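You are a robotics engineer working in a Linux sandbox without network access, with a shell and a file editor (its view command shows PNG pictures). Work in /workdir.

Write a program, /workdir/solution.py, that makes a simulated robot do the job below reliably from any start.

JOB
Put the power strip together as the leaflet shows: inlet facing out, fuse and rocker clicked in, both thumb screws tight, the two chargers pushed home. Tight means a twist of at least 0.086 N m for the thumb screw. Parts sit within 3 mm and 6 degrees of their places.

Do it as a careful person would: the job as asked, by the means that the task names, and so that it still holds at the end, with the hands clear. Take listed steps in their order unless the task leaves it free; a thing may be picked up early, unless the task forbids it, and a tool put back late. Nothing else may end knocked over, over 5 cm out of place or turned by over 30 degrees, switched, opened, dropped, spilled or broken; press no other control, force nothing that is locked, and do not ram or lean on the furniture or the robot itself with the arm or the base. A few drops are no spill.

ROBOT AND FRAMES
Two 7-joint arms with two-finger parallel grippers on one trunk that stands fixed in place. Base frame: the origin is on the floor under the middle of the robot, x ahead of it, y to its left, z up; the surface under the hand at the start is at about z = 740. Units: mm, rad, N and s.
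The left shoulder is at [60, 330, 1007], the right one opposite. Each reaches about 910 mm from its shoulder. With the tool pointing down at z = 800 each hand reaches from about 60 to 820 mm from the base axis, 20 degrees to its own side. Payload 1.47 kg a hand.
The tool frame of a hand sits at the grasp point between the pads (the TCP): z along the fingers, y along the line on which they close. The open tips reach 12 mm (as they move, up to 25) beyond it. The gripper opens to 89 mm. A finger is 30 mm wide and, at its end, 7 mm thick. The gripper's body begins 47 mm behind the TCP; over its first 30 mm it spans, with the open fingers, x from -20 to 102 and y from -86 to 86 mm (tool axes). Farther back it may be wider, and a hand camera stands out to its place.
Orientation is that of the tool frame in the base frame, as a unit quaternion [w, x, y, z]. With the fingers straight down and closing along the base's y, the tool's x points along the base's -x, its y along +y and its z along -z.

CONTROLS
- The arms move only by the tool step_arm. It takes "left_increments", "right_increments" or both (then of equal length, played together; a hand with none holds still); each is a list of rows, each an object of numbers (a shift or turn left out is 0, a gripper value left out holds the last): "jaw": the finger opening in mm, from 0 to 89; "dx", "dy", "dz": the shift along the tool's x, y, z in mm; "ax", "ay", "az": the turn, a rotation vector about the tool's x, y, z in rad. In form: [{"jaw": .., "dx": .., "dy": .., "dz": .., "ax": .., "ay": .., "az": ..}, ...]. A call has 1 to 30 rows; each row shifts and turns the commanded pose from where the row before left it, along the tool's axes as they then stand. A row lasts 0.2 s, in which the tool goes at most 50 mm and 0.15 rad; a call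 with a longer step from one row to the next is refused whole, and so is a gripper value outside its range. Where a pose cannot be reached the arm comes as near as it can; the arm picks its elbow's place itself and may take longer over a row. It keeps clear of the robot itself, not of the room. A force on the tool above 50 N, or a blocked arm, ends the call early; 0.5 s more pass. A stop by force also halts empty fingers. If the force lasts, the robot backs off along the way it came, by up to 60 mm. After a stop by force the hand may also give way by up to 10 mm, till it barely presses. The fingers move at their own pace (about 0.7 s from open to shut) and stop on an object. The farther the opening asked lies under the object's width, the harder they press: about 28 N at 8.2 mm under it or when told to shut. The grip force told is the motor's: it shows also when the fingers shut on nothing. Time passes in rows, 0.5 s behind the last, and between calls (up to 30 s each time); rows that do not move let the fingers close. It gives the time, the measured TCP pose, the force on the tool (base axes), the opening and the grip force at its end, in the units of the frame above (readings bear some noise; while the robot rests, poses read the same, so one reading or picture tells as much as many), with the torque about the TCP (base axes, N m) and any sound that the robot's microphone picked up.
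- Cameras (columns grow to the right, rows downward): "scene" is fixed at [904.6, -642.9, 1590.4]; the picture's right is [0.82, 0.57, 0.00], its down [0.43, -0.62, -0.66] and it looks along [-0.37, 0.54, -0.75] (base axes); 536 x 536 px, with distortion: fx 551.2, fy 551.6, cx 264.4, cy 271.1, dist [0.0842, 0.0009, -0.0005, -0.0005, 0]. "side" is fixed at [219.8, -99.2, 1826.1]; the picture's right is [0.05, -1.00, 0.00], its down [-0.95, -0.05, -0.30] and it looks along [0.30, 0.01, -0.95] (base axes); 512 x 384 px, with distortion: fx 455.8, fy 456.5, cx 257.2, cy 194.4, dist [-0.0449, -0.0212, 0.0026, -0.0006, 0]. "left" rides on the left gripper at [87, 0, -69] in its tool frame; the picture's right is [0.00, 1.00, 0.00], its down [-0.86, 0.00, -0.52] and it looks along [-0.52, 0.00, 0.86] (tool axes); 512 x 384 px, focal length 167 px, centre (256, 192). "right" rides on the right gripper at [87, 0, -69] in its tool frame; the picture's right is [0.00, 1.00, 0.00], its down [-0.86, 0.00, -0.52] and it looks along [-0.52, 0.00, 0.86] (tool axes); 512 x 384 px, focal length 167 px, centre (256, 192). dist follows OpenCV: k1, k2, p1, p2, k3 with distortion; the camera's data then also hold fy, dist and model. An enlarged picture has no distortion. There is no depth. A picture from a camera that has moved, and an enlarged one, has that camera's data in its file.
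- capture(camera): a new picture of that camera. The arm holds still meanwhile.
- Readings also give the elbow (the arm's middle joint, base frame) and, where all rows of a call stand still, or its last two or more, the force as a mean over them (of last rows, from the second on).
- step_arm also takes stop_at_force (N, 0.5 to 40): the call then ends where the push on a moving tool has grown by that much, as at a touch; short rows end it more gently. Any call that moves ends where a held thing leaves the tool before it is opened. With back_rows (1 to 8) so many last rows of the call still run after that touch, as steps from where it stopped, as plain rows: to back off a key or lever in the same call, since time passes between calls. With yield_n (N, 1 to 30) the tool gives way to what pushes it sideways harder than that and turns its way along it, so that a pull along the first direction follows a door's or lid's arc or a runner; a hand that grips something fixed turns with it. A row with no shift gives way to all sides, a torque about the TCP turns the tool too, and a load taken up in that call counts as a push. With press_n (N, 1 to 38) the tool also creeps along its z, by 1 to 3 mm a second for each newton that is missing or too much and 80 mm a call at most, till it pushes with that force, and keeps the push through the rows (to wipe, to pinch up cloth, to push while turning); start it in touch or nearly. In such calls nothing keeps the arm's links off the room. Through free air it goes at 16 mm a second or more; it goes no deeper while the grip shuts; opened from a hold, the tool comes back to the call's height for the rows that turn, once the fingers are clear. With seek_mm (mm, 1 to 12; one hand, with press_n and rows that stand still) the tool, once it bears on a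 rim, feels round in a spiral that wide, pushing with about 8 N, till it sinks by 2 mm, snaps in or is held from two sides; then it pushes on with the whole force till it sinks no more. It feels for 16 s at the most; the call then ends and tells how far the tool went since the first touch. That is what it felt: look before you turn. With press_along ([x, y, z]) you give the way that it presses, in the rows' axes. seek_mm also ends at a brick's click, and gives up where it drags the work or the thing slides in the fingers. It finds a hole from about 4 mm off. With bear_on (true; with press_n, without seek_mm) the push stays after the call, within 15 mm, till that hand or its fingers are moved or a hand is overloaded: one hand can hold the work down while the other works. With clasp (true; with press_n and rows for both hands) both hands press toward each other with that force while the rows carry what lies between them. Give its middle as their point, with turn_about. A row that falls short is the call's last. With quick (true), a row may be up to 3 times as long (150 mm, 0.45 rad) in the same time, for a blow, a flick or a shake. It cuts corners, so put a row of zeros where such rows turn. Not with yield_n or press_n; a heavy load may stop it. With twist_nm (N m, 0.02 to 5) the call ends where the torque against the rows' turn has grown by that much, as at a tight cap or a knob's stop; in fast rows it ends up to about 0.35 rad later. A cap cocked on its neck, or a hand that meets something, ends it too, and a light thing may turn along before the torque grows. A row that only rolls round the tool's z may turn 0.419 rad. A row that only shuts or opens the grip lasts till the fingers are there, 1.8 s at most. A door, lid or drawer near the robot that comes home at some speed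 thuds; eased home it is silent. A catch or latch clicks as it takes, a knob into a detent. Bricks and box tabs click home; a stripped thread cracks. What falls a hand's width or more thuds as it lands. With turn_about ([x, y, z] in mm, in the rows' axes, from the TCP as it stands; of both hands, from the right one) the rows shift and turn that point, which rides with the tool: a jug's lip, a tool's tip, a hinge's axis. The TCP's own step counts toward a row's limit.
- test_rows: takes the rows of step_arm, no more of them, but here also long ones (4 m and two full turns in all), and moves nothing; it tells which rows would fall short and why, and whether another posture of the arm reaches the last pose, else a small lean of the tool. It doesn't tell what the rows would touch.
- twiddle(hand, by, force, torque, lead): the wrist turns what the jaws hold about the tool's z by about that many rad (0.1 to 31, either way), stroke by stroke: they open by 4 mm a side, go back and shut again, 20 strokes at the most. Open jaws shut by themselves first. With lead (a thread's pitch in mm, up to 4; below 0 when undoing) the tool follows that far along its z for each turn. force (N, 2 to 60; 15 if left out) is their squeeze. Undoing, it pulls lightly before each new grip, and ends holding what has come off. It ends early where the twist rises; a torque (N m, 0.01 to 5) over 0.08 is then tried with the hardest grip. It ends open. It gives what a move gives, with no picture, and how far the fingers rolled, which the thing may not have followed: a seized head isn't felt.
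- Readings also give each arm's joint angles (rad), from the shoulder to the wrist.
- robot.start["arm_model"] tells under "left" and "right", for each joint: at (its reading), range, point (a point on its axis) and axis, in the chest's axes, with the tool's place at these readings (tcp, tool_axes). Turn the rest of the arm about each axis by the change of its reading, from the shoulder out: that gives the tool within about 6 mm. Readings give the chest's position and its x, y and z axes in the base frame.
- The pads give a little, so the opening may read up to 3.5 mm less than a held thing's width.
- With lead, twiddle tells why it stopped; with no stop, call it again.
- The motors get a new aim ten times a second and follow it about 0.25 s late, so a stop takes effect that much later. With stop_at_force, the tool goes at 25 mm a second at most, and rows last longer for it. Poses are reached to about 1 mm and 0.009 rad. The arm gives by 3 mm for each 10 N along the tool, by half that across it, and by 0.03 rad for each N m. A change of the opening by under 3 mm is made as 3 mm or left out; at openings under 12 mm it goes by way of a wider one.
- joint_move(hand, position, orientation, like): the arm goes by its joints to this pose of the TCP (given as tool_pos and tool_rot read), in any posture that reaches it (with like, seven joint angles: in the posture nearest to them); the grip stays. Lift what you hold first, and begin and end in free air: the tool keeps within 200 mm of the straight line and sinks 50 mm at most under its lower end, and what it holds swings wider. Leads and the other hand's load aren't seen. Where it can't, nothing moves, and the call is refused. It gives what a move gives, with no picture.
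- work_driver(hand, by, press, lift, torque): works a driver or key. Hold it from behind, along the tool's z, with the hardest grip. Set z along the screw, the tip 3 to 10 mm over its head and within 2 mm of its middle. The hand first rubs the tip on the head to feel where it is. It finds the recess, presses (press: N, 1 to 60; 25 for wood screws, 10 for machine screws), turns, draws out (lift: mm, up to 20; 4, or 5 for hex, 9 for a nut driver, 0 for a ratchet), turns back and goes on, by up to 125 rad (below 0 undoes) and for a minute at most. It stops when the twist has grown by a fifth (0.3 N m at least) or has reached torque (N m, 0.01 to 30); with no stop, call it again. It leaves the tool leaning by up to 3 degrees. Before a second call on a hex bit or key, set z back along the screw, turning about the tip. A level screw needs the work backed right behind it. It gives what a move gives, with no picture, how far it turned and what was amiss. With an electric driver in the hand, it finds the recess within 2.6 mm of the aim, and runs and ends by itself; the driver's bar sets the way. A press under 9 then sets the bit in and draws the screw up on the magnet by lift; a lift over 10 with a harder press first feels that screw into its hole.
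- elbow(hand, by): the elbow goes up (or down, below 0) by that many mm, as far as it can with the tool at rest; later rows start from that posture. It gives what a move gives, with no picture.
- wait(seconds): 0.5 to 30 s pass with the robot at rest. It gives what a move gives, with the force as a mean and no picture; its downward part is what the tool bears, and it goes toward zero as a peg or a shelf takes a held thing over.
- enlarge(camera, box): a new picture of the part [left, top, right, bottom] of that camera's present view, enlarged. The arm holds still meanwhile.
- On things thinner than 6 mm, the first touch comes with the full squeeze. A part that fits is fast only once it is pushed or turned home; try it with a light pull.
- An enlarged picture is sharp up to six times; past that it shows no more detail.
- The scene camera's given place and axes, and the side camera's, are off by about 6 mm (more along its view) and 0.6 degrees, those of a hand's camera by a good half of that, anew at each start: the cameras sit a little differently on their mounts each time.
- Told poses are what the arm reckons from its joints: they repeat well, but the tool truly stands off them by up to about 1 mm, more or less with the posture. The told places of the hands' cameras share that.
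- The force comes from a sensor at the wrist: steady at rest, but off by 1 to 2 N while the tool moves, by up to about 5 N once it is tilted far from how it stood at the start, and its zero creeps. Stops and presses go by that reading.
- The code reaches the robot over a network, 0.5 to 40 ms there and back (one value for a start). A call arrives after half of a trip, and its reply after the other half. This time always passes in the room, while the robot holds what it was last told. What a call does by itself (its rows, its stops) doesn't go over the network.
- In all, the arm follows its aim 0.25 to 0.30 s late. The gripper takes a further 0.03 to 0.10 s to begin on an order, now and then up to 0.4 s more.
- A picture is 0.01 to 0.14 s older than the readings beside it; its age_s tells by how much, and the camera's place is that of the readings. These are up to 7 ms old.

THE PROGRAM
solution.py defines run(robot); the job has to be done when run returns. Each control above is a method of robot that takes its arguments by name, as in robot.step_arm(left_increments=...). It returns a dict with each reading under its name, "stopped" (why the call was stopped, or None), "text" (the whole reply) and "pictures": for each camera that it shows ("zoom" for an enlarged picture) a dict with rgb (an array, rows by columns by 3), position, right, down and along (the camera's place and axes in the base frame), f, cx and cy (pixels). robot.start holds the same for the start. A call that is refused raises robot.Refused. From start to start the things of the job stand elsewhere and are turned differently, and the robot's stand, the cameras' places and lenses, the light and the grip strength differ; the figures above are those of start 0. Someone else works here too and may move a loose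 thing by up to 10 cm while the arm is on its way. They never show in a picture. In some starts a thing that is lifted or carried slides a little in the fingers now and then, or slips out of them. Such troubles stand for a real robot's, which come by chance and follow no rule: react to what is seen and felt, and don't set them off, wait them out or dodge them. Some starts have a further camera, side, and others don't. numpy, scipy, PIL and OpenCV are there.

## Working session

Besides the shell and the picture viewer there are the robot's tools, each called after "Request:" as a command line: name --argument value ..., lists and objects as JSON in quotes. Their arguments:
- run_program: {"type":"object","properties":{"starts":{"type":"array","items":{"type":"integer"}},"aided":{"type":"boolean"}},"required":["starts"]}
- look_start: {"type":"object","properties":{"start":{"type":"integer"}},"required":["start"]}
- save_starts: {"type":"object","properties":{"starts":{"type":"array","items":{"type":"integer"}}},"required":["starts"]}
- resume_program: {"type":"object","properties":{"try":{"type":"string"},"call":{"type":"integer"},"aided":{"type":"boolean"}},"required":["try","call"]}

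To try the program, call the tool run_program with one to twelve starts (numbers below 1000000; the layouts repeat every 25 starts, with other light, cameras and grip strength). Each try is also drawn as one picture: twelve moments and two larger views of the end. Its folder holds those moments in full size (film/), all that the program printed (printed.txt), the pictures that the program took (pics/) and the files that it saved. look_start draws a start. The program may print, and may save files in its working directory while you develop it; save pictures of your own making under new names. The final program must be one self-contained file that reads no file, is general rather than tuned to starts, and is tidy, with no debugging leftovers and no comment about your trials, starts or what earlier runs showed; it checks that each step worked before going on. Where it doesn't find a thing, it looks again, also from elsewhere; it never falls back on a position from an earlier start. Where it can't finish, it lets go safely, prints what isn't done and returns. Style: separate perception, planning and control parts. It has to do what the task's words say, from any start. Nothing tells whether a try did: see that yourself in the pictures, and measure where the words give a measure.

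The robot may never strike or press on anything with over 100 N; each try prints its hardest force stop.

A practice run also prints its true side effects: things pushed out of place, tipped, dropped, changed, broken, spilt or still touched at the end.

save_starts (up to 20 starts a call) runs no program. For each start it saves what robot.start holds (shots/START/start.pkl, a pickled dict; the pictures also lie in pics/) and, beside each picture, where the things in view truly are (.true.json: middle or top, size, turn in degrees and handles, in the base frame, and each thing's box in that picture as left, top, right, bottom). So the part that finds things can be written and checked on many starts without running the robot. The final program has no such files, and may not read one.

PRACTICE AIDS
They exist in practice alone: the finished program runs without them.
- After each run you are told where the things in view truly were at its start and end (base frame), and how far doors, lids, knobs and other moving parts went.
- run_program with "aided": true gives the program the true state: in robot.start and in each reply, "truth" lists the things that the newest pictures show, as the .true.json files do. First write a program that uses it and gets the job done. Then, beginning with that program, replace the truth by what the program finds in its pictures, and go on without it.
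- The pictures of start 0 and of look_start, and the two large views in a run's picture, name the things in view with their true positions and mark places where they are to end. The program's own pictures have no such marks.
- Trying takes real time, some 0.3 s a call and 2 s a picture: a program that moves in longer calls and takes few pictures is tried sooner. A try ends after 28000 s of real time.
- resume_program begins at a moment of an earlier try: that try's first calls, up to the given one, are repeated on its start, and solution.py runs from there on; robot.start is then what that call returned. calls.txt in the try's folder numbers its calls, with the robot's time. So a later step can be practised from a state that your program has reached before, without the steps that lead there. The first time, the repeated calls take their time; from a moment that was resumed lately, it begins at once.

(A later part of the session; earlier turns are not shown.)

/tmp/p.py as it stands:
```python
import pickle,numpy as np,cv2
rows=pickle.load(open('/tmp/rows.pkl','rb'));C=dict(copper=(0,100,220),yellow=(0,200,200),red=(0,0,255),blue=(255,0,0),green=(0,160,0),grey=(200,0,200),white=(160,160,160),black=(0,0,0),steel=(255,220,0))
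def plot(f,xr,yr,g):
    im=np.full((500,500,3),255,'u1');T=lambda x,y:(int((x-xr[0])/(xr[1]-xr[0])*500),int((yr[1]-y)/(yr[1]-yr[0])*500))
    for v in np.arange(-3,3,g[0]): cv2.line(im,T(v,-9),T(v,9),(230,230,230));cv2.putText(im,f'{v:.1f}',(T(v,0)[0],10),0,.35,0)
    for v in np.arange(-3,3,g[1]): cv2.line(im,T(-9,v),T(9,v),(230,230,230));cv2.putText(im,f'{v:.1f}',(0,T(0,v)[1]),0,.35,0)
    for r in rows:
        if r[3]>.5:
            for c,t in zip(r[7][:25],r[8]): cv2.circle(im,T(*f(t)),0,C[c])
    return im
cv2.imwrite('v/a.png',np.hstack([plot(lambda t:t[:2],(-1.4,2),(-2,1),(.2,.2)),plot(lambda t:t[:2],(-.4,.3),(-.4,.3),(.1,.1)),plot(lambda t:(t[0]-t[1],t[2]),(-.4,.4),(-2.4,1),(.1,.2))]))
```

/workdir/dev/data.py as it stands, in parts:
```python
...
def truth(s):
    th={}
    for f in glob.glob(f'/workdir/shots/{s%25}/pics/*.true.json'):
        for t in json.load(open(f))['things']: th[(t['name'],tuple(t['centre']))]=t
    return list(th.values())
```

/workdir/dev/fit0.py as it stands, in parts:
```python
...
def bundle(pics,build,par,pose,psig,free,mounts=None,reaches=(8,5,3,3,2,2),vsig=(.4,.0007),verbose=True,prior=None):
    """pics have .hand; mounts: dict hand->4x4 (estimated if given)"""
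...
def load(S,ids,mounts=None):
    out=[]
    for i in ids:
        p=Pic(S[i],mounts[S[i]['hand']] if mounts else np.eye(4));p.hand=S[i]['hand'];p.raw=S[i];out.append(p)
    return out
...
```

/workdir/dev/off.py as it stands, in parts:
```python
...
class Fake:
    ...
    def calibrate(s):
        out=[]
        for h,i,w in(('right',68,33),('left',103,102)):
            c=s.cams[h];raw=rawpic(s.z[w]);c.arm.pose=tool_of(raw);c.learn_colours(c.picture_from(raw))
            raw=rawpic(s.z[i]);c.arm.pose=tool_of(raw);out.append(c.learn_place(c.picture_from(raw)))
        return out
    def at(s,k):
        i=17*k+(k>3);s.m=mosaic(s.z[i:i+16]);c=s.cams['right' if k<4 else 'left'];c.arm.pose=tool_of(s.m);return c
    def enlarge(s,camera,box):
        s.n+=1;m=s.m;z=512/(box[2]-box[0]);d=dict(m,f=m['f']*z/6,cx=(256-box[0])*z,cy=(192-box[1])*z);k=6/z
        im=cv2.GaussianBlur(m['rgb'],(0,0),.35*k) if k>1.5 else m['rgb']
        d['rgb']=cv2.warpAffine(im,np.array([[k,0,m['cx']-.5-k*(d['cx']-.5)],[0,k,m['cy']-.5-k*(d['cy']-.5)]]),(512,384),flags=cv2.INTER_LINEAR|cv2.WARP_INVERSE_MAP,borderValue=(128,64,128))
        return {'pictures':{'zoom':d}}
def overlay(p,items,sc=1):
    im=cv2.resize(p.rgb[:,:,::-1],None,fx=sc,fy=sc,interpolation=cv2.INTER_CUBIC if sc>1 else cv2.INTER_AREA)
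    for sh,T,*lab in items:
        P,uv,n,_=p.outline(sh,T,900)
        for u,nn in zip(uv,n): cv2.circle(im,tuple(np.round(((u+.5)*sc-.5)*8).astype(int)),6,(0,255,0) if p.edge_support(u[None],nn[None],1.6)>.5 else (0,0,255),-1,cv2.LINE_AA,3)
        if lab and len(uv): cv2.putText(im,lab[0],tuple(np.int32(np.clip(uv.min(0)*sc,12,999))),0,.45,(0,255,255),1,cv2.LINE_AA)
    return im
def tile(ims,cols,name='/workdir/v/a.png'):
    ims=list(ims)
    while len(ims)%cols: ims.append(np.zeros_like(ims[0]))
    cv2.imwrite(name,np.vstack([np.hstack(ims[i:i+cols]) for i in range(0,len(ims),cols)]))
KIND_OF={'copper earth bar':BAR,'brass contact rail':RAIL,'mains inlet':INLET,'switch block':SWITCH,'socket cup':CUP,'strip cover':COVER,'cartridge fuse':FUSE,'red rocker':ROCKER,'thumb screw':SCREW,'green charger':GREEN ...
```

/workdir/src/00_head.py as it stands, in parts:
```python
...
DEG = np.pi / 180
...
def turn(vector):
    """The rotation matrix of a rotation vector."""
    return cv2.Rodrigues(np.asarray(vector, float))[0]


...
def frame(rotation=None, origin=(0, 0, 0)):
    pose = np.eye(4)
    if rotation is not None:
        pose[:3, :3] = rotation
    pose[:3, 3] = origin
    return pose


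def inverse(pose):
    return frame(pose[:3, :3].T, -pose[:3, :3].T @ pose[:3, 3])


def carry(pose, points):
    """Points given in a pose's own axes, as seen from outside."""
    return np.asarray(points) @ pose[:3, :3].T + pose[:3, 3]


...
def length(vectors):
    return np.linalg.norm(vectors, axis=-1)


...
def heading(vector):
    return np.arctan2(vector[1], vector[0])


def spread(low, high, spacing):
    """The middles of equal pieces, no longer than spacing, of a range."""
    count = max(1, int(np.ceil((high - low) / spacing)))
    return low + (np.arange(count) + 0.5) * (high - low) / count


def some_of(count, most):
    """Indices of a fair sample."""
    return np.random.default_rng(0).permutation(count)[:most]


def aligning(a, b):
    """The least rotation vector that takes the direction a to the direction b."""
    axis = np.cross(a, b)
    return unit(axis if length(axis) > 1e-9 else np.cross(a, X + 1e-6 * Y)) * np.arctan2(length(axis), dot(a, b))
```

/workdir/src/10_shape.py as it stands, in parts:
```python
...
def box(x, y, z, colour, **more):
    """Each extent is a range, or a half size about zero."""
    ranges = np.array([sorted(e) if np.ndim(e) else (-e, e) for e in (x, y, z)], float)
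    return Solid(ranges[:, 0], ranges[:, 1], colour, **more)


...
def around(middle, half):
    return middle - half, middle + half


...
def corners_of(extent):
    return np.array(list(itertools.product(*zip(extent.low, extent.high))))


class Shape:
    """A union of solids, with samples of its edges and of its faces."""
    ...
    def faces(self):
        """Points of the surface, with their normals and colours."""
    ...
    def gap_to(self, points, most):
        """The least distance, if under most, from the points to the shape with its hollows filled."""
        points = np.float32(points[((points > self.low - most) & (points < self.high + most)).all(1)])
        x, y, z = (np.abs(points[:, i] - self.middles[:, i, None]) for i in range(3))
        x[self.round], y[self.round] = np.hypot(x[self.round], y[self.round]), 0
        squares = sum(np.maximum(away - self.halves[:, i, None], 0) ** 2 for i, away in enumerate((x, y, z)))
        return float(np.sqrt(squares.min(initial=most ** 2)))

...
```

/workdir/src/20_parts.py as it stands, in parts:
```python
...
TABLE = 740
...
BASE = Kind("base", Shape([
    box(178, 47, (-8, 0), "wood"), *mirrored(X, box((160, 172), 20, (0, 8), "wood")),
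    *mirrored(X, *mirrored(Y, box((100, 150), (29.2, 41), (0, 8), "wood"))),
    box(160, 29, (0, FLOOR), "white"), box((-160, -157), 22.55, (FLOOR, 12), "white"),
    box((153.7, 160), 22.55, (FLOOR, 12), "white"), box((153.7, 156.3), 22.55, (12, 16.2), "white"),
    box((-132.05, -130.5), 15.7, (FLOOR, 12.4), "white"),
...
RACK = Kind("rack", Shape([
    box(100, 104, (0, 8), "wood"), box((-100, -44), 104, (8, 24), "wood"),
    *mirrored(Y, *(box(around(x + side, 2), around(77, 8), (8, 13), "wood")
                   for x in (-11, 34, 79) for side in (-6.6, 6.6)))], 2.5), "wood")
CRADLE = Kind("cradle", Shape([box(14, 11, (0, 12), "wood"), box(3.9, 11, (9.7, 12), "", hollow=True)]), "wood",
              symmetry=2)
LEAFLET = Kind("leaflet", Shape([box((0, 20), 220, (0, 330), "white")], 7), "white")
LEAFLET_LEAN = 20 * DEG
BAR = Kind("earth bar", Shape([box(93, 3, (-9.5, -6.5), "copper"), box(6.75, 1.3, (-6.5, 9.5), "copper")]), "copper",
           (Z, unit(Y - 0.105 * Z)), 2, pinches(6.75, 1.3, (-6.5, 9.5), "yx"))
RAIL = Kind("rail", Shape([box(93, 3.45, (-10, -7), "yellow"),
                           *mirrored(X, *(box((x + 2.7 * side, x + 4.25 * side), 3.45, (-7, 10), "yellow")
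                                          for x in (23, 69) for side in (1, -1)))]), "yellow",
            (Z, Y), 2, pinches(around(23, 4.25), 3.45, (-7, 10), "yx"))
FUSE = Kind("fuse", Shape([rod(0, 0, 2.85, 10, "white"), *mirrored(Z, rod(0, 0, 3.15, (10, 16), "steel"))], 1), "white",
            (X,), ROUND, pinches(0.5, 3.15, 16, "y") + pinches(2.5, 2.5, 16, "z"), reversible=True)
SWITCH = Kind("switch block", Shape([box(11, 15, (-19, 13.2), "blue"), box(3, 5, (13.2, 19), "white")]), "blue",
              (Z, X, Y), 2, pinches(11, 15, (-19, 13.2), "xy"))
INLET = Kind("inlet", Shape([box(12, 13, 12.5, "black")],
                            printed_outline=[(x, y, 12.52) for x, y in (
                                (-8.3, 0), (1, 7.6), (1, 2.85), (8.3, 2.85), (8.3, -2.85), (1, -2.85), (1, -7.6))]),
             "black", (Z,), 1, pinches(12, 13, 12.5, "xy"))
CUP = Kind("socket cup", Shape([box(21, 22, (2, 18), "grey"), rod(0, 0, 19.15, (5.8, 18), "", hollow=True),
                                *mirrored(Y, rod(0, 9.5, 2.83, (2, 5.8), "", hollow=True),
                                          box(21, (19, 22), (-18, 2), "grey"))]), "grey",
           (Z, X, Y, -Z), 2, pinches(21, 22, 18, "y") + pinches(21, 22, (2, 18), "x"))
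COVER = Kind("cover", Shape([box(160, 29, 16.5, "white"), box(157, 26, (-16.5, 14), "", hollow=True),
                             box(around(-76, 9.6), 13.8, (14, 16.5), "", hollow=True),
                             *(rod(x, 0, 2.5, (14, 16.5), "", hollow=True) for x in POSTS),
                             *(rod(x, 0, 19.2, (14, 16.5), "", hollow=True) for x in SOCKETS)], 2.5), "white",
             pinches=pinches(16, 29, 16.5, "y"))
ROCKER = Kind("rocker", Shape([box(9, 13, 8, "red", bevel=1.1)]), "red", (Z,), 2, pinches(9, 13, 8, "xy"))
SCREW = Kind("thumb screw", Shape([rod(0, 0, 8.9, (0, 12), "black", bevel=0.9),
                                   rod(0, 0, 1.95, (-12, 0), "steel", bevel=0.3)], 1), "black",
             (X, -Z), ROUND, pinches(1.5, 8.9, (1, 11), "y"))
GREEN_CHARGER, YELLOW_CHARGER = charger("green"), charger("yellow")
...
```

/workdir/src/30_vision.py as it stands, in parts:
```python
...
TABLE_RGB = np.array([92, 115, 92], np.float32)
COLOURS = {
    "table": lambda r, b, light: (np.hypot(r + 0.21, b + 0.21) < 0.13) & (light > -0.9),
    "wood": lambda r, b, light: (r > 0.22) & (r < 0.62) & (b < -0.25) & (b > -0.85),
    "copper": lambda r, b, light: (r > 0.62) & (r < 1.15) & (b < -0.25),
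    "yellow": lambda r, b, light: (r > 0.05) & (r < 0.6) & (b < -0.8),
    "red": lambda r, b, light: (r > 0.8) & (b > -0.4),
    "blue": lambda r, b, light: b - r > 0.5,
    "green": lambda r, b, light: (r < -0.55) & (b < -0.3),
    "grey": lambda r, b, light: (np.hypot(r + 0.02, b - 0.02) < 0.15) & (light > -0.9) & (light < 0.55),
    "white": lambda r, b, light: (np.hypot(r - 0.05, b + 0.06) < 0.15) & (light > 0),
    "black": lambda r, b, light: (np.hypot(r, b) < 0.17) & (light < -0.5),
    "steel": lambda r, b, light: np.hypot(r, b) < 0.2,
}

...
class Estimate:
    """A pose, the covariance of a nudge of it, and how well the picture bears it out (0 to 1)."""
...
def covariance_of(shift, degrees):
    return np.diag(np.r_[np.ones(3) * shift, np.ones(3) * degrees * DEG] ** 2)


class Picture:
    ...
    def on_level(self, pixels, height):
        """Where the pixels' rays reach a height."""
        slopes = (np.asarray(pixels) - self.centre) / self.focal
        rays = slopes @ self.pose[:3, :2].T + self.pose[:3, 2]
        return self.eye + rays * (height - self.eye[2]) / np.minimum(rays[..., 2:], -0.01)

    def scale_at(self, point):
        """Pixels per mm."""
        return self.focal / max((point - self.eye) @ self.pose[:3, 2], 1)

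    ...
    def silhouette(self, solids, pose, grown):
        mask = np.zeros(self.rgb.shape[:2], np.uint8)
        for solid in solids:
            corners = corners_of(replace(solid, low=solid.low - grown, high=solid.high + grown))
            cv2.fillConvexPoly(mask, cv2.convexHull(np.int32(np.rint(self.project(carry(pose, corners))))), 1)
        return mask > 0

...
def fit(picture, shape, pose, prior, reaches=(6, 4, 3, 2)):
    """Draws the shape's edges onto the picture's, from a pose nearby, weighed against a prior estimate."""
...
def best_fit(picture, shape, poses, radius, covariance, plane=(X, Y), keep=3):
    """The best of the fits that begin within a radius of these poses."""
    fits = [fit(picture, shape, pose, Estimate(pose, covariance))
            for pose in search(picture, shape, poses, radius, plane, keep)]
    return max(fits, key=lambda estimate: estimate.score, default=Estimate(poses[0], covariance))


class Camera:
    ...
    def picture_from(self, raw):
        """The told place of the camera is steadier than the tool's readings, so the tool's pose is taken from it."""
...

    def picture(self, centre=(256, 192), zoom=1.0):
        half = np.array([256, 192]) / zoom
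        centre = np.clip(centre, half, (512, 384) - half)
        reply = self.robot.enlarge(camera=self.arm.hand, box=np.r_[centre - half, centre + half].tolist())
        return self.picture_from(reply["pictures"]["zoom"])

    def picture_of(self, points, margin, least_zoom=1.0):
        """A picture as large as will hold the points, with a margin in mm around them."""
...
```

View /workdir/v/a.png

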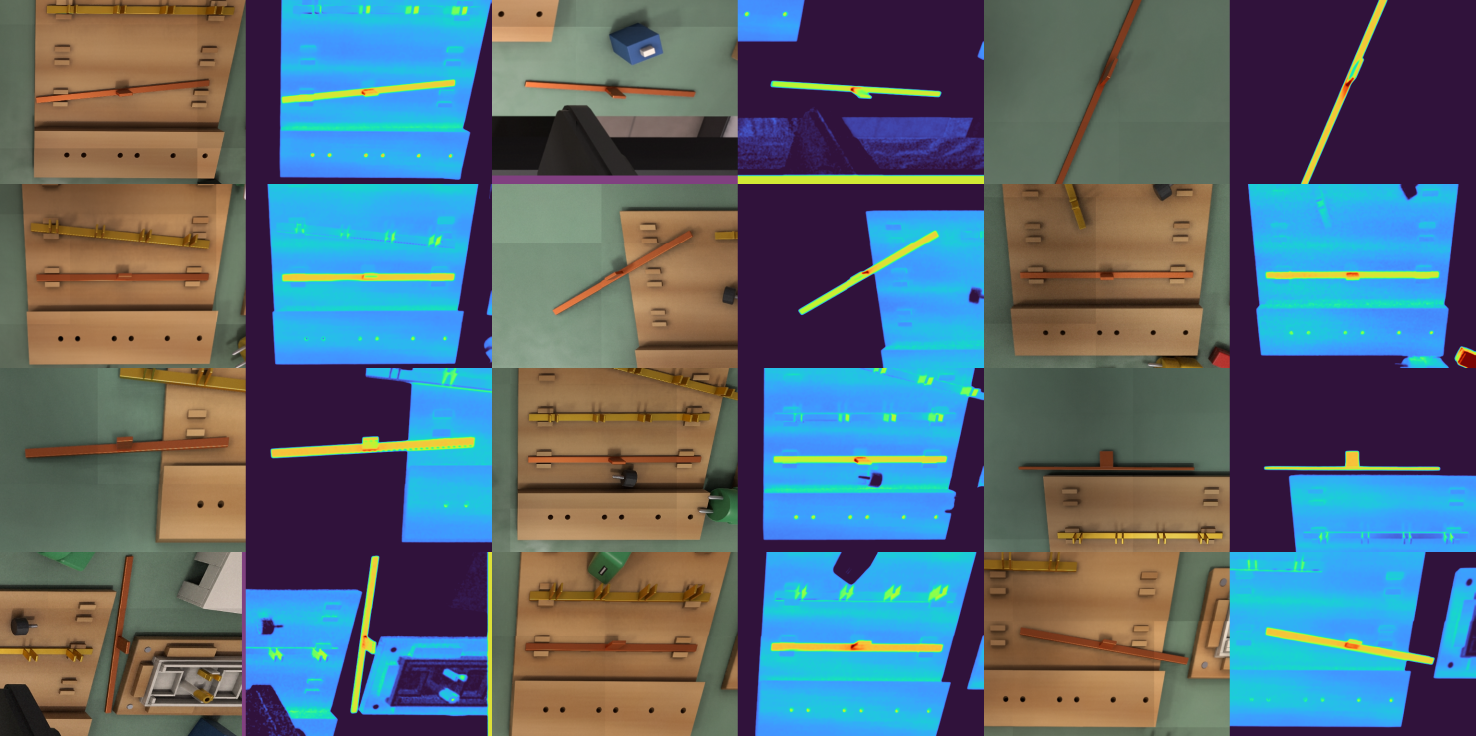

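```bash
cd /workdir && python - <<'E'
import re
s=open('src/30_vision.py').read()
a=s.index('COLOURS = {');b=s.index('}',a)
s=s[:a]+'''COLOURS = {
    "table": lambda r, b, light: (np.hypot(r + 0.21, b + 0.21) < 0.1) & (light > -1.2),
    "wood": lambda r, b, light: within(r, 0.08, 0.43) & within(b, -0.72, -0.28),
    "copper": lambda r, b, light: (r > 0.41) & within(r + b, -0.3, 0.15),
    "yellow": lambda r, b, light: (r > -0.12) & (r + b < -0.48) & (b < -0.55),
    "red": lambda r, b, light: r + b > 0.17,
    "blue": lambda r, b, light: (b - r > 0.25) & (b > 0.05),
    "green": lambda r, b, light: (r < -0.38) & (b < -0.26),
    "grey": lambda r, b, light: within(r + b, -0.26, 0.03) & within(r - b, -0.17, -0.012) & (light > -1.3),
    "white": lambda r, b, light: within(r + b, -0.26, 0.05) & within(r - b, 0.06, 0.26) & (light > -0.45),
    "black": lambda r, b, light: within(r + b, -0.27, 0.1) & within(r - b, -0.02, 0.18) & (light < -0.2),
    "steel": lambda r, b, light: within(r + b, -0.3, 0.08) & within(r - b, -0.04, 0.2) & (light > -0.8),
'''+s[b:]
open('src/30_vision.py','w').write(s)
s=open('src/00_head.py').read()
s=s.replace('def some_of','''def within(values, low, high):
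    return (values > low) & (values < high)


def some_of''')
open('src/00_head.py','w').write(s)
s=open('src/20_parts.py').read()
s=s.replace('box(11, 15, (-19, 13.2), "blue"), box(3, 5,','box(10.85, 14.85, (-19, 13.2), "blue"), box(2.93, 4.9,').replace('Shape([box(12, 13, 12.5, "black")]','Shape([box(11.86, 12.87, 12.5, "black")]')
s=s.replace('box(21, 22, (2, 18), "grey"), rod(0, 0, 19.15,','box(20.82, 21.82, (2, 18), "grey"), rod(0, 0, 19,').replace('box(21, (19, 22), (-18, 2)','box(20.82, (19, 21.82), (-18, 2)')
open('src/20_parts.py','w').write(s)
E
cat > src/40_scene.py <<'E'
FIXTURES = (BASE, RACK, CRADLE, LEAFLET)
COUNTS = {BASE: 1, RACK: 1, COVER: 1, CUP: 4, GREEN_CHARGER: 1, YELLOW_CHARGER: 1, SWITCH: 1, RAIL: 2, BAR: 1, INLET: 1,
          ROCKER: 1, CRADLE: 1, SCREW: 2, FUSE: 1}
LIKELY, CERTAIN = 0.36, 0.68
LYING_FLAT = covariance_of((5, 5, 0.4), (0.1, 0.1, 6))
LYING_ANYHOW = covariance_of(4, 5)


@dataclass(eq=False)
class Thing:
    kind: Kind
    pose: np.ndarray
    score: float = 1.0
    seated: bool = False

    @property
    def position(self):
        return self.pose[:3, 3]

    @property
    def points(self):
        return carry(self.pose, self.kind.shape.points)

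    @property
    def loose(self):
        return not self.seated and self.kind not in FIXTURES


def resting(kind, rotation, place, level):
    """The pose in which a thing so turned lies on a level."""
    return frame(rotation, (*place[:2], level - (kind.shape.points @ rotation[2]).min()))


def nearest_rest(kind, rotation):
    ups = np.array([rotation @ twin[:3, :3] @ up for up in kind.rests for twin in kind.twins])
    return turn(aligning(ups[ups[:, 2].argmax()], Z)) @ rotation


def footprints(kind, up, points):
    """The rotations and places in which a thing, with this side up, covers most of the points on the table."""
    cell, laid = max(2.0, kind.shape.radius / 40), turn(aligning(up, Z))
    coloured = np.vstack([corners_of(s) for s in kind.shape.solids if s.colour == kind.colour]) @ laid.T
    middle, size = (coloured.max(0) + coloured.min(0)) / 2, np.ptp(coloured, axis=0)
    half_turn = kind.reversible or (kind.symmetry > 1 and abs(up[2]) == 1)
    found = []
    for yaw in spread(0, np.pi if half_turn else 2 * np.pi, min(5 / kind.shape.radius, 0.26)):
        local = points[:, :2] @ turn(yaw * Z)[:2, :2] / cell
        origin = local.min(0) - 2
        cells = np.int32(np.rint(local - origin))
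        counts = np.zeros(cells.max(0) + 3, np.float32)
        np.add.at(counts, tuple(cells.T), 1)
        counts = cv2.boxFilter(counts, -1, np.int32(size[1::-1] / cell / 2 + 0.5) * 2 + 1, normalize=False,
                               borderType=cv2.BORDER_CONSTANT)
        best = np.argwhere(counts > 0.97 * counts.max())
        best = best[length(best - best.mean(0)).argmin()]
        found.append((counts.max(), turn(yaw * Z) @ laid, turn(yaw * Z) @ (np.r_[(best + origin) * cell, 0] - middle)))
    most = max(count for count, _, _ in found)
    return [(rotation, place) for count, rotation, place in sorted(found, key=lambda f: -f[0]) if count > 0.72 * most]


class Scene:
    """What is known of the table and the things on it."""

    def __init__(self):
        self.things = []
        self.table_low, self.table_high = np.full(2, np.inf), np.full(2, -np.inf)
        self.white_borders = np.empty((0, 3))

    def of_kind(self, kind):
        return [thing for thing in self.things if thing.kind is kind]

    def missing(self):
        return [kind for kind, count in COUNTS.items() if len(self.of_kind(kind)) < count]

    def level_under(self, place, kind):
        """The height of the table, or of what is fixed on it, at a place."""
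        levels = [TABLE]
        for thing in self.things if kind not in FIXTURES else ():
            if not thing.loose and length(thing.position[:2] - place[:2]) < thing.kind.shape.radius:
                points = thing.points
                levels += list(points[length(points[:, :2] - place[:2]) < 1.45 * thing.kind.shape.spacing, 2])
        return max(levels)

    def close_up(self, camera, points, margin, without=()):
        """A picture of the points, told what else may stand before them."""
        picture = camera.picture_of(points, margin)
        middle = np.mean(points, 0)
        picture.obstacles += [(thing.kind.shape, thing.pose, -1.0) for thing in self.things
                              if thing not in without and thing.kind not in (RACK, CRADLE, LEAFLET)
                              and thing.kind.shape.gap_to(carry(inverse(thing.pose), middle)[None], 99) < 99]
        return picture

    def learn_table(self, picture):
        """Widens the table's known bounds by the largest patch of its colour."""
        mask = cv2.morphologyEx(np.uint8(picture.mask("table")), cv2.MORPH_OPEN, np.ones((7, 7)))
        contours = cv2.findContours(mask, cv2.RETR_EXTERNAL, cv2.CHAIN_APPROX_NONE)[0]
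        if contours:
            border = picture.on_level(max(contours, key=cv2.contourArea)[:, 0], TABLE)[:, :2]
            low, high = np.percentile(border, (2, 98), axis=0)
            self.table_low, self.table_high = np.minimum(self.table_low, low), np.maximum(self.table_high, high)

    def unexplained(self, picture, colour):
        """The pixels of a colour that neither the hand nor a known thing accounts for."""
        hand, hand_pose, _ = picture.obstacles[0]
        mask = picture.mask(colour) & ~picture.silhouette([s for s in hand.solids if s.high[1] > -50], hand_pose, 1)
        for thing in self.things:
            solids = [s for s in thing.kind.shape.solids
                      if s.colour == colour or (s.colour not in ("", "wood") and colour in ("white", "black", "grey")
                                                and (thing.loose or colour == "white"))]
            mask &= ~picture.silhouette(solids, thing.pose, 2.5)
        return cv2.morphologyEx(np.uint8(mask), cv2.MORPH_OPEN, np.ones((3, 3)))

    def blobs(self, picture, kind, tried):
        """The pixels of the patches on the table that might be such a thing, the largest patch first."""
        mask = self.unexplained(picture, kind.colour) * ~tried
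        labels = cv2.connectedComponents(cv2.dilate(mask, np.ones((5, 5))))[1]
        rows, columns = np.nonzero(mask)
        pixels, labels = np.c_[columns, rows], labels[rows, columns]
        usual = (kind.shape.faces[2] == kind.colour).sum() * kind.shape.spacing ** 2
        usual = min(usual, np.prod(np.sort(kind.shape.high - kind.shape.low)[1:]))
        for label in np.argsort(-np.bincount(labels))[:12]:
            blob = pixels[labels == label]
            if len(blob) > 20:
                middle = picture.on_level(blob.mean(0), TABLE + 10)
                if (within(len(blob) / picture.scale_at(middle) ** 2 / usual, 0.15, 7)
                        and within(middle[:2], self.table_low - 15, self.table_high + 15).all()):
                    yield blob

    def settled(self, picture, kind, estimate):
        """The thing lying flat, unless the picture shows that it doesn't."""
        place, sight = estimate.pose[:3, 3], estimate.pose[:3, 3] - picture.eye
        pose = resting(kind, nearest_rest(kind, estimate.pose[:3, :3]), place, self.level_under(place, kind))
        pose[:2, 3] += sight[:2] * (pose[2, 3] - place[2]) / sight[2]
        flat = fit(picture, kind.shape, pose, Estimate(pose, LYING_FLAT))
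        return flat if flat.edges > estimate.edges - 0.07 or kind in FIXTURES else estimate

    def identify(self, camera, picture, kind, blob):
        """Looks closely at a patch and fits the thing to it, in each way that it may lie."""
        best, close = None, None
        for up in kind.rests:
            level = self.level_under(picture.on_level(blob.mean(0), TABLE + 10), kind)
            heights = kind.shape.faces[0] @ up
            points = picture.on_level(blob[some_of(len(blob), 1500)], level + np.median(heights) - heights.min())
            poses = [resting(kind, rotation, place, level) for rotation, place in footprints(kind, up, points)]
            close = close or self.close_up(camera, carry(poses[0], kind.shape.corners), 14)
            estimate = best_fit(close, kind.shape, poses, 8 + kind.shape.radius / 12, LYING_ANYHOW, keep=4)
            best = estimate if best is None or estimate.score > best.score else best
            if best.score > CERTAIN + 0.1:
                break
        return self.settled(close, kind, best)

    def add(self, kind, estimate):
        """Keeps the likeliest of a kind, and of things in one place."""
        new = Thing(kind, estimate.pose, estimate.score)
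        rivals = [t for t in self.things if t.loose == new.loose and length(t.position - new.position) < 6]
        if not rivals and len(self.of_kind(kind)) == COUNTS[kind]:
            rivals = [min(self.of_kind(kind), key=lambda thing: thing.score)]
        if all(rival.score < new.score for rival in rivals):
            self.things = [thing for thing in self.things if thing not in rivals] + [new]

    def scan(self, camera, kinds=None):
        """Looks over the camera's whole view for these kinds, or for all that are missing or in doubt."""
        picture = camera.panorama()
        self.learn_table(picture)
        for kind in kinds or COUNTS:
            tried = np.zeros(picture.rgb.shape[:2], bool)
            for _ in range(COUNTS[kind] + 4):
                enough = sum(thing.score > CERTAIN for thing in self.of_kind(kind)) == COUNTS[kind]
                blob = None if enough else next(self.blobs(picture, kind, tried), None)
                if blob is None:
                    break
                estimate = self.identify(camera, picture, kind, blob)
                covered = picture.silhouette(kind.shape.solids, estimate.pose, 2.5)
                tried |= covered
                if covered[blob[:, 1], blob[:, 0]].mean() < 0.15:
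                    tried[blob[:, 1], blob[:, 0]] = True
                if estimate.score > LIKELY and estimate.seen > 0.45:
                    self.add(kind, replace(estimate, edges=estimate.edges * estimate.seen ** 0.3))
        self.find_leaflet(picture)

    def find_leaflet(self, picture):
        """Its foot is the longest straight border, facing the robot, between the table and a large white patch."""
        self.things = [thing for thing in self.things if thing.kind is not LEAFLET]
        white = cv2.morphologyEx(self.unexplained(picture, "white"), cv2.MORPH_CLOSE, np.ones((9, 9)))
        white = cv2.morphologyEx(white, cv2.MORPH_OPEN, np.ones((25, 25)))
        rows, columns = np.nonzero(cv2.dilate(white, np.ones((9, 9))) * picture.mask("table"))
        self.white_borders = np.unique(np.vstack(
            [self.white_borders, np.rint(picture.on_level(np.c_[columns, rows], TABLE) / 4) * 4]), axis=0)
        points = self.white_borders[within(self.white_borders[:, 0] - self.table_low[0], 250, 600)]
        for thing in self.of_kind(COVER):
            points = points[(np.abs(carry(inverse(thing.pose), points)) > COVER.shape.high + 12)[:, :2].any(1)]
        lines = [(yaw, points[np.abs(ahead - at) < 5]) for yaw in np.arange(-40, 41) * DEG
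                 for ahead in [points @ turn(yaw * Z)[:, 0]] for at in np.unique(np.rint(ahead / 4) * 4)]
        yaw, foot = max(lines, key=lambda line: len(line[1]), default=(0, ()))
        if len(foot) > 40:
            middle = np.percentile(foot, (2, 98), axis=0).mean(0)
            self.things.append(Thing(LEAFLET, frame(turn(yaw * Z) @ turn(LEAFLET_LEAN * Y), middle)))


E
python - <<'E'
s=open('/workdir/src/30_vision.py').read()
s=s.replace('''    def picture(self, centre=(256, 192), zoom=1.0):
        half = np.array([256, 192]) / zoom
        centre = np.clip(centre, half, (512, 384) - half)
        reply = self.robot.enlarge(camera=self.arm.hand, box=np.r_[centre - half, centre + half].tolist())
        return self.picture_from(reply["pictures"]["zoom"])
''','''    def _enlarge(self, centre, zoom):
        half = np.array([256, 192]) / zoom
        centre = np.clip(centre, half, (512, 384) - half)
        reply = self.robot.enlarge(camera=self.arm.hand, box=np.r_[centre - half, centre + half].tolist())
        return reply["pictures"]["zoom"]

    def picture(self, centre, zoom):
        return self.picture_from(self._enlarge(centre, zoom))

    def panorama(self):
        """The view ahead of the fingers, put together from four enlarged pictures."""
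        tiles = [[self._enlarge((column, row), 256 / 88) for column in (168, 344)] for row in (66, 198)]
        rgb = np.vstack([np.hstack([tile["rgb"] for tile in row]) for row in tiles])
        return self.picture_from({**tiles[0][0], "rgb": rgb})
''')
open('/workdir/src/30_vision.py','w').write(s)
E
cat > dev/t_scan.py <<'E'
exec(open('/workdir/dev/off.py').read())
ims=[]
for st in map(int,sys.argv[1:]):
    F=Fake(st);F.calibrate();sc=Scene();t0=time.time();pans=[]
    for k in (0,1,2,3,4,5): c=F.at(k);sc.scan(c);pans.append(c.panorama())
    msg=[]
    for t in truth(st):
        K=KIND_OF[t['name']];th=min(sc.of_kind(K),key=lambda a:length(a.position-t['centre']),default=None)
        if th is None: msg.append(f'MISS {K.name} {t["centre"]}');continue
        d=th.position-t['centre'];per=360/K.symmetry;dy=(heading(th.pose[:3,0])/DEG-t['yaw']+per/2)%per-per/2 if K.rests[0] is Z else 0;tl=np.arccos(th.pose[2,2])/DEG-t.get('tilt',0) if K is not FUSE else 0
        if length(d)>3.5 or abs(dy)>2.5 or abs(tl)>4 or th.score<.45: msg.append(f'{K.name} {d} yaw {dy:.0f} tilt {tl:.0f} s {th.score:.2f}')
    print(st,f'{time.time()-t0:.0f}s',F.n,sc.table_low.round(),sc.table_high.round(),[(a.kind.name,*a.position[:2].round().tolist(),round(heading(a.pose[:3,0])/DEG),round(float(a.score),2)) for a in sc.things if not a.loose],msg)
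    pickle.dump(([(a.kind.name,a.pose,a.score) for a in sc.things],sc.table_low,sc.table_high),open(f'/workdir/d2/scene{st}.pkl','wb'))
    tile([overlay(p,[(a.kind.shape,a.pose,f'{a.score:.2f}') for a in sc.things],.5) for p in pans],3,f'/workdir/v/scan{st}.png')
E
export OMP_NUM_THREADS=1; (python dev/t_scan.py 101 228 354 406 532 659 > /tmp/o1 2>&1 &  python dev/t_scan.py 712 840 916 1017 1120 1224 > /tmp/o2 2>&1; wait); cat /tmp/o1 /tmp/o2
```

```text
101 38s 102 [ 484. -777.] [949. 517.] [('cradle', 569.0, -130.0, 90, 0.92), ('base', 685.0, -130.0, -90, 0.82), ('rack', 685.0, 190.0, 0, 0.66), ('leaflet', 936.0, -196.0, -1, 1.0)] ['rail [-0.49 -6.87 -1.01] yaw 0 tilt 0 s 0.76', 'yellow charger [ 0.26  0.43 -2.28] yaw 0 tilt 8 s 0.54']
228 38s 130 [ 235. -726.] [935. 568.] [('base', 436.0, -79.0, -90, 0.81), ('rack', 436.0, 240.0, 0, 0.37), ('cradle', 321.0, -79.0, 90, 0.85), ('leaflet', 640.0, -40.0, 0, 1.0)] ['socket cup [ 0.29  1.38 -0.2 ] yaw -0 tilt 0 s 0.39']
354 49s 150 [ 434. -777.] [948. 518.] [('base', 634.0, -128.0, -90, 0.68), ('cradle', 520.0, -129.0, 90, 0.85), ('rack', 634.0, 191.0, 0, 0.66), ('leaflet', 884.0, -210.0, 0, 1.0)] []
406 53s 132 [ 334. -727.] [940. 568.] [('base', 533.0, -80.0, -90, 0.85), ('cradle', 419.0, -80.0, 90, 0.95), ('rack', 533.0, 240.0, 0, 0.37), ('leaflet', 792.0, -162.0, 2, 1.0)] ['rail [-1.81  2.01 -4.98] yaw -3 tilt -3 s 0.78', 'MISS cover [676.0, -95.0, 756.0]', 'thumb screw [ 0.38 11.22 -5.22] yaw 0 tilt -6 s 0.49', 'thumb screw [-0.48 -1.46 -0.21] yaw 0 tilt -0 s 0.39', 'green charger [-0.85 -2.46 -2.86] yaw 0 tilt -1 s 0.59']
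532 38s 115 [ 483. -629.] [950. 668.] [('cradle', 569.0, 20.0, 90, 0.89), ('base', 684.0, 19.0, -90, 0.78), ('rack', 686.0, 340.0, 0, 0.69), ('leaflet', 936.0, -28.0, -2, 1.0)] ['earth bar [ 0.03  1.96 -7.55] yaw 0 tilt -5 s 0.85', 'rail [  1.08 -48.56  -0.06] yaw -0 tilt 0 s 0.35', 'rail [ -0.4  -13.35  -8.  ] yaw -0 tilt 0 s 0.36', 'socket cup [-0.75  0.26  0.23] yaw 0 tilt 0 s 0.43']
659 39s 119 [ 484. -678.] [949. 618.] [('cradle', 569.0, -30.0, 90, 0.9), ('base', 685.0, -30.0, -90, 0.78), ('rack', 685.0, 290.0, 0, 0.79), ('leaflet', 910.0, -14.0, -12, 1.0)] ['earth bar [-0.73 47.19 -0.45] yaw 0 tilt 0 s 0.49', 'rail [ 0.34  0.53 -5.93] yaw 0 tilt -4 s 0.87', 'thumb screw [-0.31  5.69 -8.05] yaw 0 tilt -0 s 0.46']
712 59s 143 [ 432. -822.] [942. 468.] [('base', 634.0, -177.0, -90, 0.61), ('cradle', 520.0, -178.0, 90, 0.8), ('rack', 634.0, 142.0, 0, 0.7), ('leaflet', 878.0, -132.0, 2, 1.0)] ['earth bar [ 2.16 -1.63 -5.59] yaw 2 tilt -4 s 0.84', 'cover [-13.27  47.32   0.38] yaw 0 tilt 0 s 0.46']
840 25s 104 [ 483. -779.] [947. 517.] [('cradle', 569.0, -132.0, 90, 0.93), ('base', 684.0, -130.0, -90, 0.78), ('rack', 686.0, 190.0, 0, 0.6), ('leaflet', 918.0, -136.0, -3, 1.0)] ['fuse [-0.17 -2.53 -4.46] yaw 0 tilt 0 s 0.70', 'thumb screw [ 3.59  1.12 -7.95] yaw 0 tilt 0 s 0.42', 'thumb screw [-0.68 -0.62 -7.61] yaw 0 tilt -0 s 0.77']
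916 52s 129 [ 383. -676.] [945. 620.] [('base', 582.0, -29.0, -90, 0.8), ('cradle', 467.0, -29.0, 90, 0.96), ('rack', 582.0, 291.0, 0, 0.38), ('leaflet', 844.0, -48.0, 2, 1.0)] ['rail [ -2.87 -44.91  -0.49] yaw 0 tilt 0 s 0.46', 'socket cup [-2.38  2.48 -0.64] yaw -0 tilt 0 s 0.82', 'socket cup [-2.36  0.27 -3.33] yaw -1 tilt 1 s 0.37', 'socket cup [-2.65  2.62 -0.38] yaw -0 tilt 0 s 0.78', 'MISS cover [700.0, -107.0, 756.0]']
1017 44s 126 [ 333. -826.] [946. 468.] [('base', 534.0, -144.0, -90, 0.59), ('rack', 534.0, 140.0, 0, 0.69), ('cradle', 419.0, -179.0, 90, 0.84), ('leaflet', 736.0, -176.0, 2, 1.0)] ['earth bar [-2.83 -1.16  8.5 ] yaw 0 tilt 0 s 0.76', 'rail [-5.45  4.52 -6.26] yaw -0 tilt -0 s 0.83', 'thumb screw [252.22 322.69   7.57] yaw 0 tilt 0 s 0.57']
1120 30s 97 [ 385. -825.] [949. 468.] [('base', 584.0, -179.0, -90, 0.76), ('rack', 584.0, 140.0, 0, 0.59), ('cradle', 469.0, -179.0, 90, 0.93), ('leaflet', 816.0, -58.0, 0, 1.0)] ['thumb screw [-2.32 -0.94 -5.28] yaw 0 tilt 4 s 0.71', 'thumb screw [-0.2  -0.48 -2.49] yaw 0 tilt 5 s 0.71', 'green charger [-2.17 -2.07  3.88] yaw 0 tilt 7 s 0.56']
1224 42s 123 [ 385. -726.] [946. 567.] [('base', 583.0, -78.0, -90, 0.77), ('cradle', 469.0, -79.0, 90, 0.71), ('rack', 583.0, 241.0, 0, 0.44), ('leaflet', 784.0, -198.0, 8, 1.0)] ['earth bar [-1.41 -4.8  -7.49] yaw -0 tilt 0 s 0.46', 'thumb screw [ 0.72  2.23 -4.99] yaw 0 tilt -2 s 0.63']
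```

View /workdir/v/scan406.png

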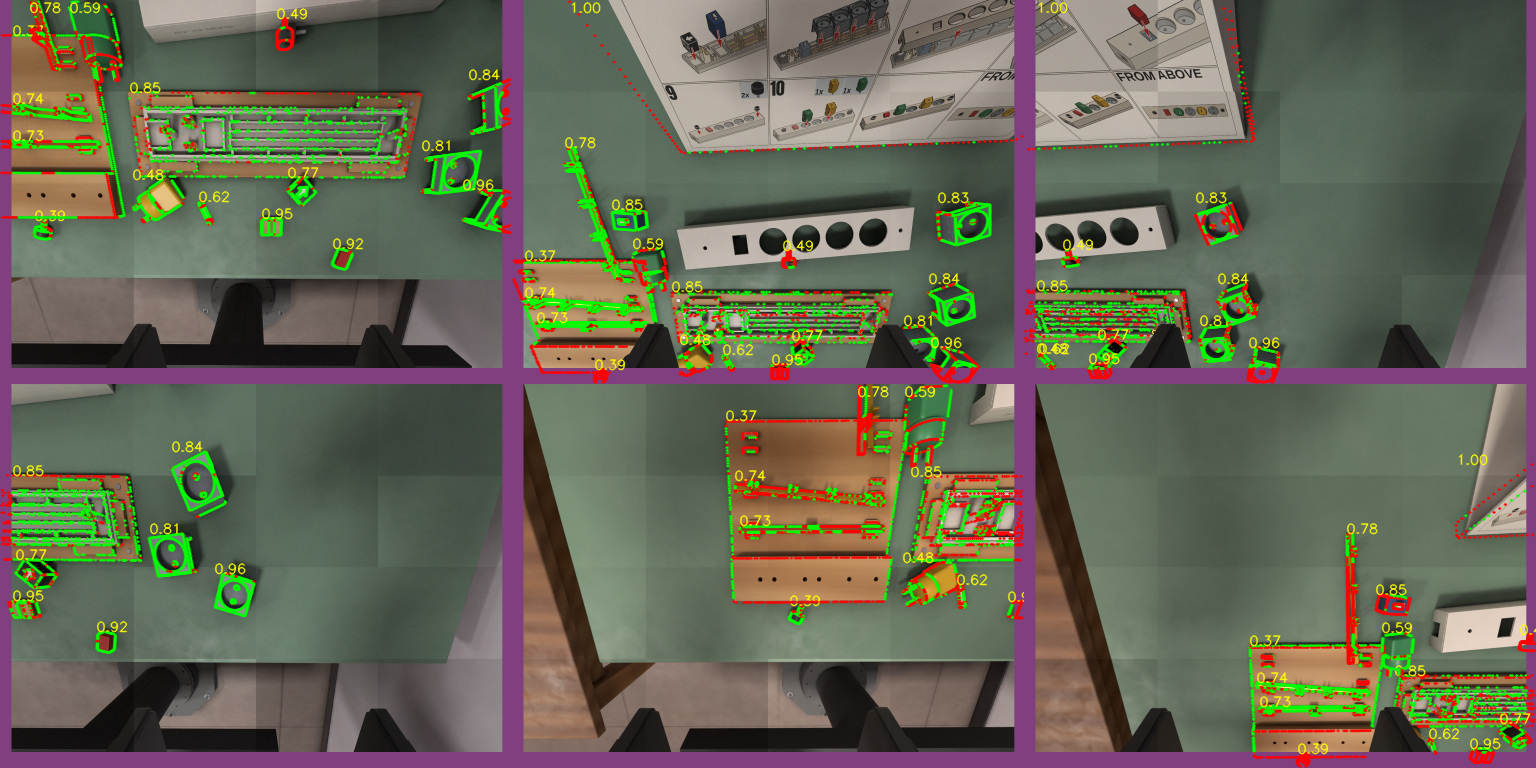

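```bash
cd /workdir && cat > /tmp/r1.py <<'E'
exec(open('/workdir/dev/off.py').read())
out=[]
for st in (101,354,659,712,840,1120):
    F=Fake(st);F.calibrate();T=[p for n,p,s in pickle.load(open(f'd2/scene{st}.pkl','rb'))[0] if n=='rack'][0]
    for k in(1,4,5):
        c=F.at(k);p=c.picture_of(carry(T,RACK.shape.corners),5);P=inverse(T)@p.pose
        out.append(dict(rgb=p.rgb,f=p.focal,cx=p.centre[0]+.5,cy=p.centre[1]+.5,right=P[:3,0],down=P[:3,1],along=P[:3,2],position=P[:3,3],hand='left'))
pickle.dump(out,open('/tmp/rack.pkl','wb'))
E
cat > /tmp/r2.py <<'E'
for f in('old/00_head.py','old/10_shape.py','dev/fit0.py'): exec(open(f).read())
from types import SimpleNamespace as NS
S=pickle.load(open('/tmp/rack.pkl','rb'));pics=load(S,range(len(S)))
def rack(p):
    p=NS(**p);return Shape([box((p.x0,p.x1),p.y,(0,8),'w'),box((p.x0,p.bx),p.y,(8,p.bz),'w')]+[box(around(x+s*p.g,p.t),around(k*p.py,p.pl),(8,p.pz),'w') for x in(p.a,p.b,p.c) for s in(1,-1) for k in(1,-1)],3.0137)
par=dict(x0=-100,x1=100,y=104,bx=-44,bz=24,g=6.6,t=2,py=77,pl=8,pz=13,a=-10,b=35,c=80)
par,pose,V=bundle(pics,rack,par,frame(None,(0,0,740)),[.01]*3+[1e-4]*3,list(par),reaches=(6,5,4,3,2),vsig=(.7,.002))
E
OMP_NUM_THREADS=1 python /tmp/r1.py; OMP_NUM_THREADS=1 python /tmp/r2.py
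```

```text
med res nan pose [  0.   0. 740.] [0. 0. 0.] view sd [0. 0. 0.]
x0=-100.00(1.50) x1=100.00(1.50) y=104.00(1.50) bx=-44.00(1.50) bz=24.00(1.50) g=6.60(1.50) t=2.00(1.50) py=77.00(1.50) pl=8.00(1.50) pz=13.00(1.50) a=-10.00(1.50) b=35.00(1.50) c=80.00(1.50)
numpy/_core/fromnumeric.py:3860: RuntimeWarning: Mean of empty slice.
  return _methods._mean(a, axis=axis, dtype=dtype,
numpy/_core/_methods.py:144: RuntimeWarning: invalid value encountered in scalar divide
  ret = ret.dtype.type(ret / rcount)
```

```bash
cd /workdir && sed -i 's/frame(None,(0,0,740))/np.eye(4)/' /tmp/r2.py && OMP_NUM_THREADS=1 python /tmp/r2.py
```

```text
med res 0.16 pose [-0. -0.  0.] [-0.  0. -0.] view sd [0.78 0.89 0.85]
x0=-100.22(0.17) x1=99.48(0.17) y=103.90(0.05) bx=-44.17(0.17) bz=22.61(0.09) g=6.63(0.02) t=2.25(0.02) py=75.99(0.05) pl=7.86(0.04) pz=12.26(0.09) a=-10.27(0.17) b=33.73(0.17) c=79.87(0.17)
```

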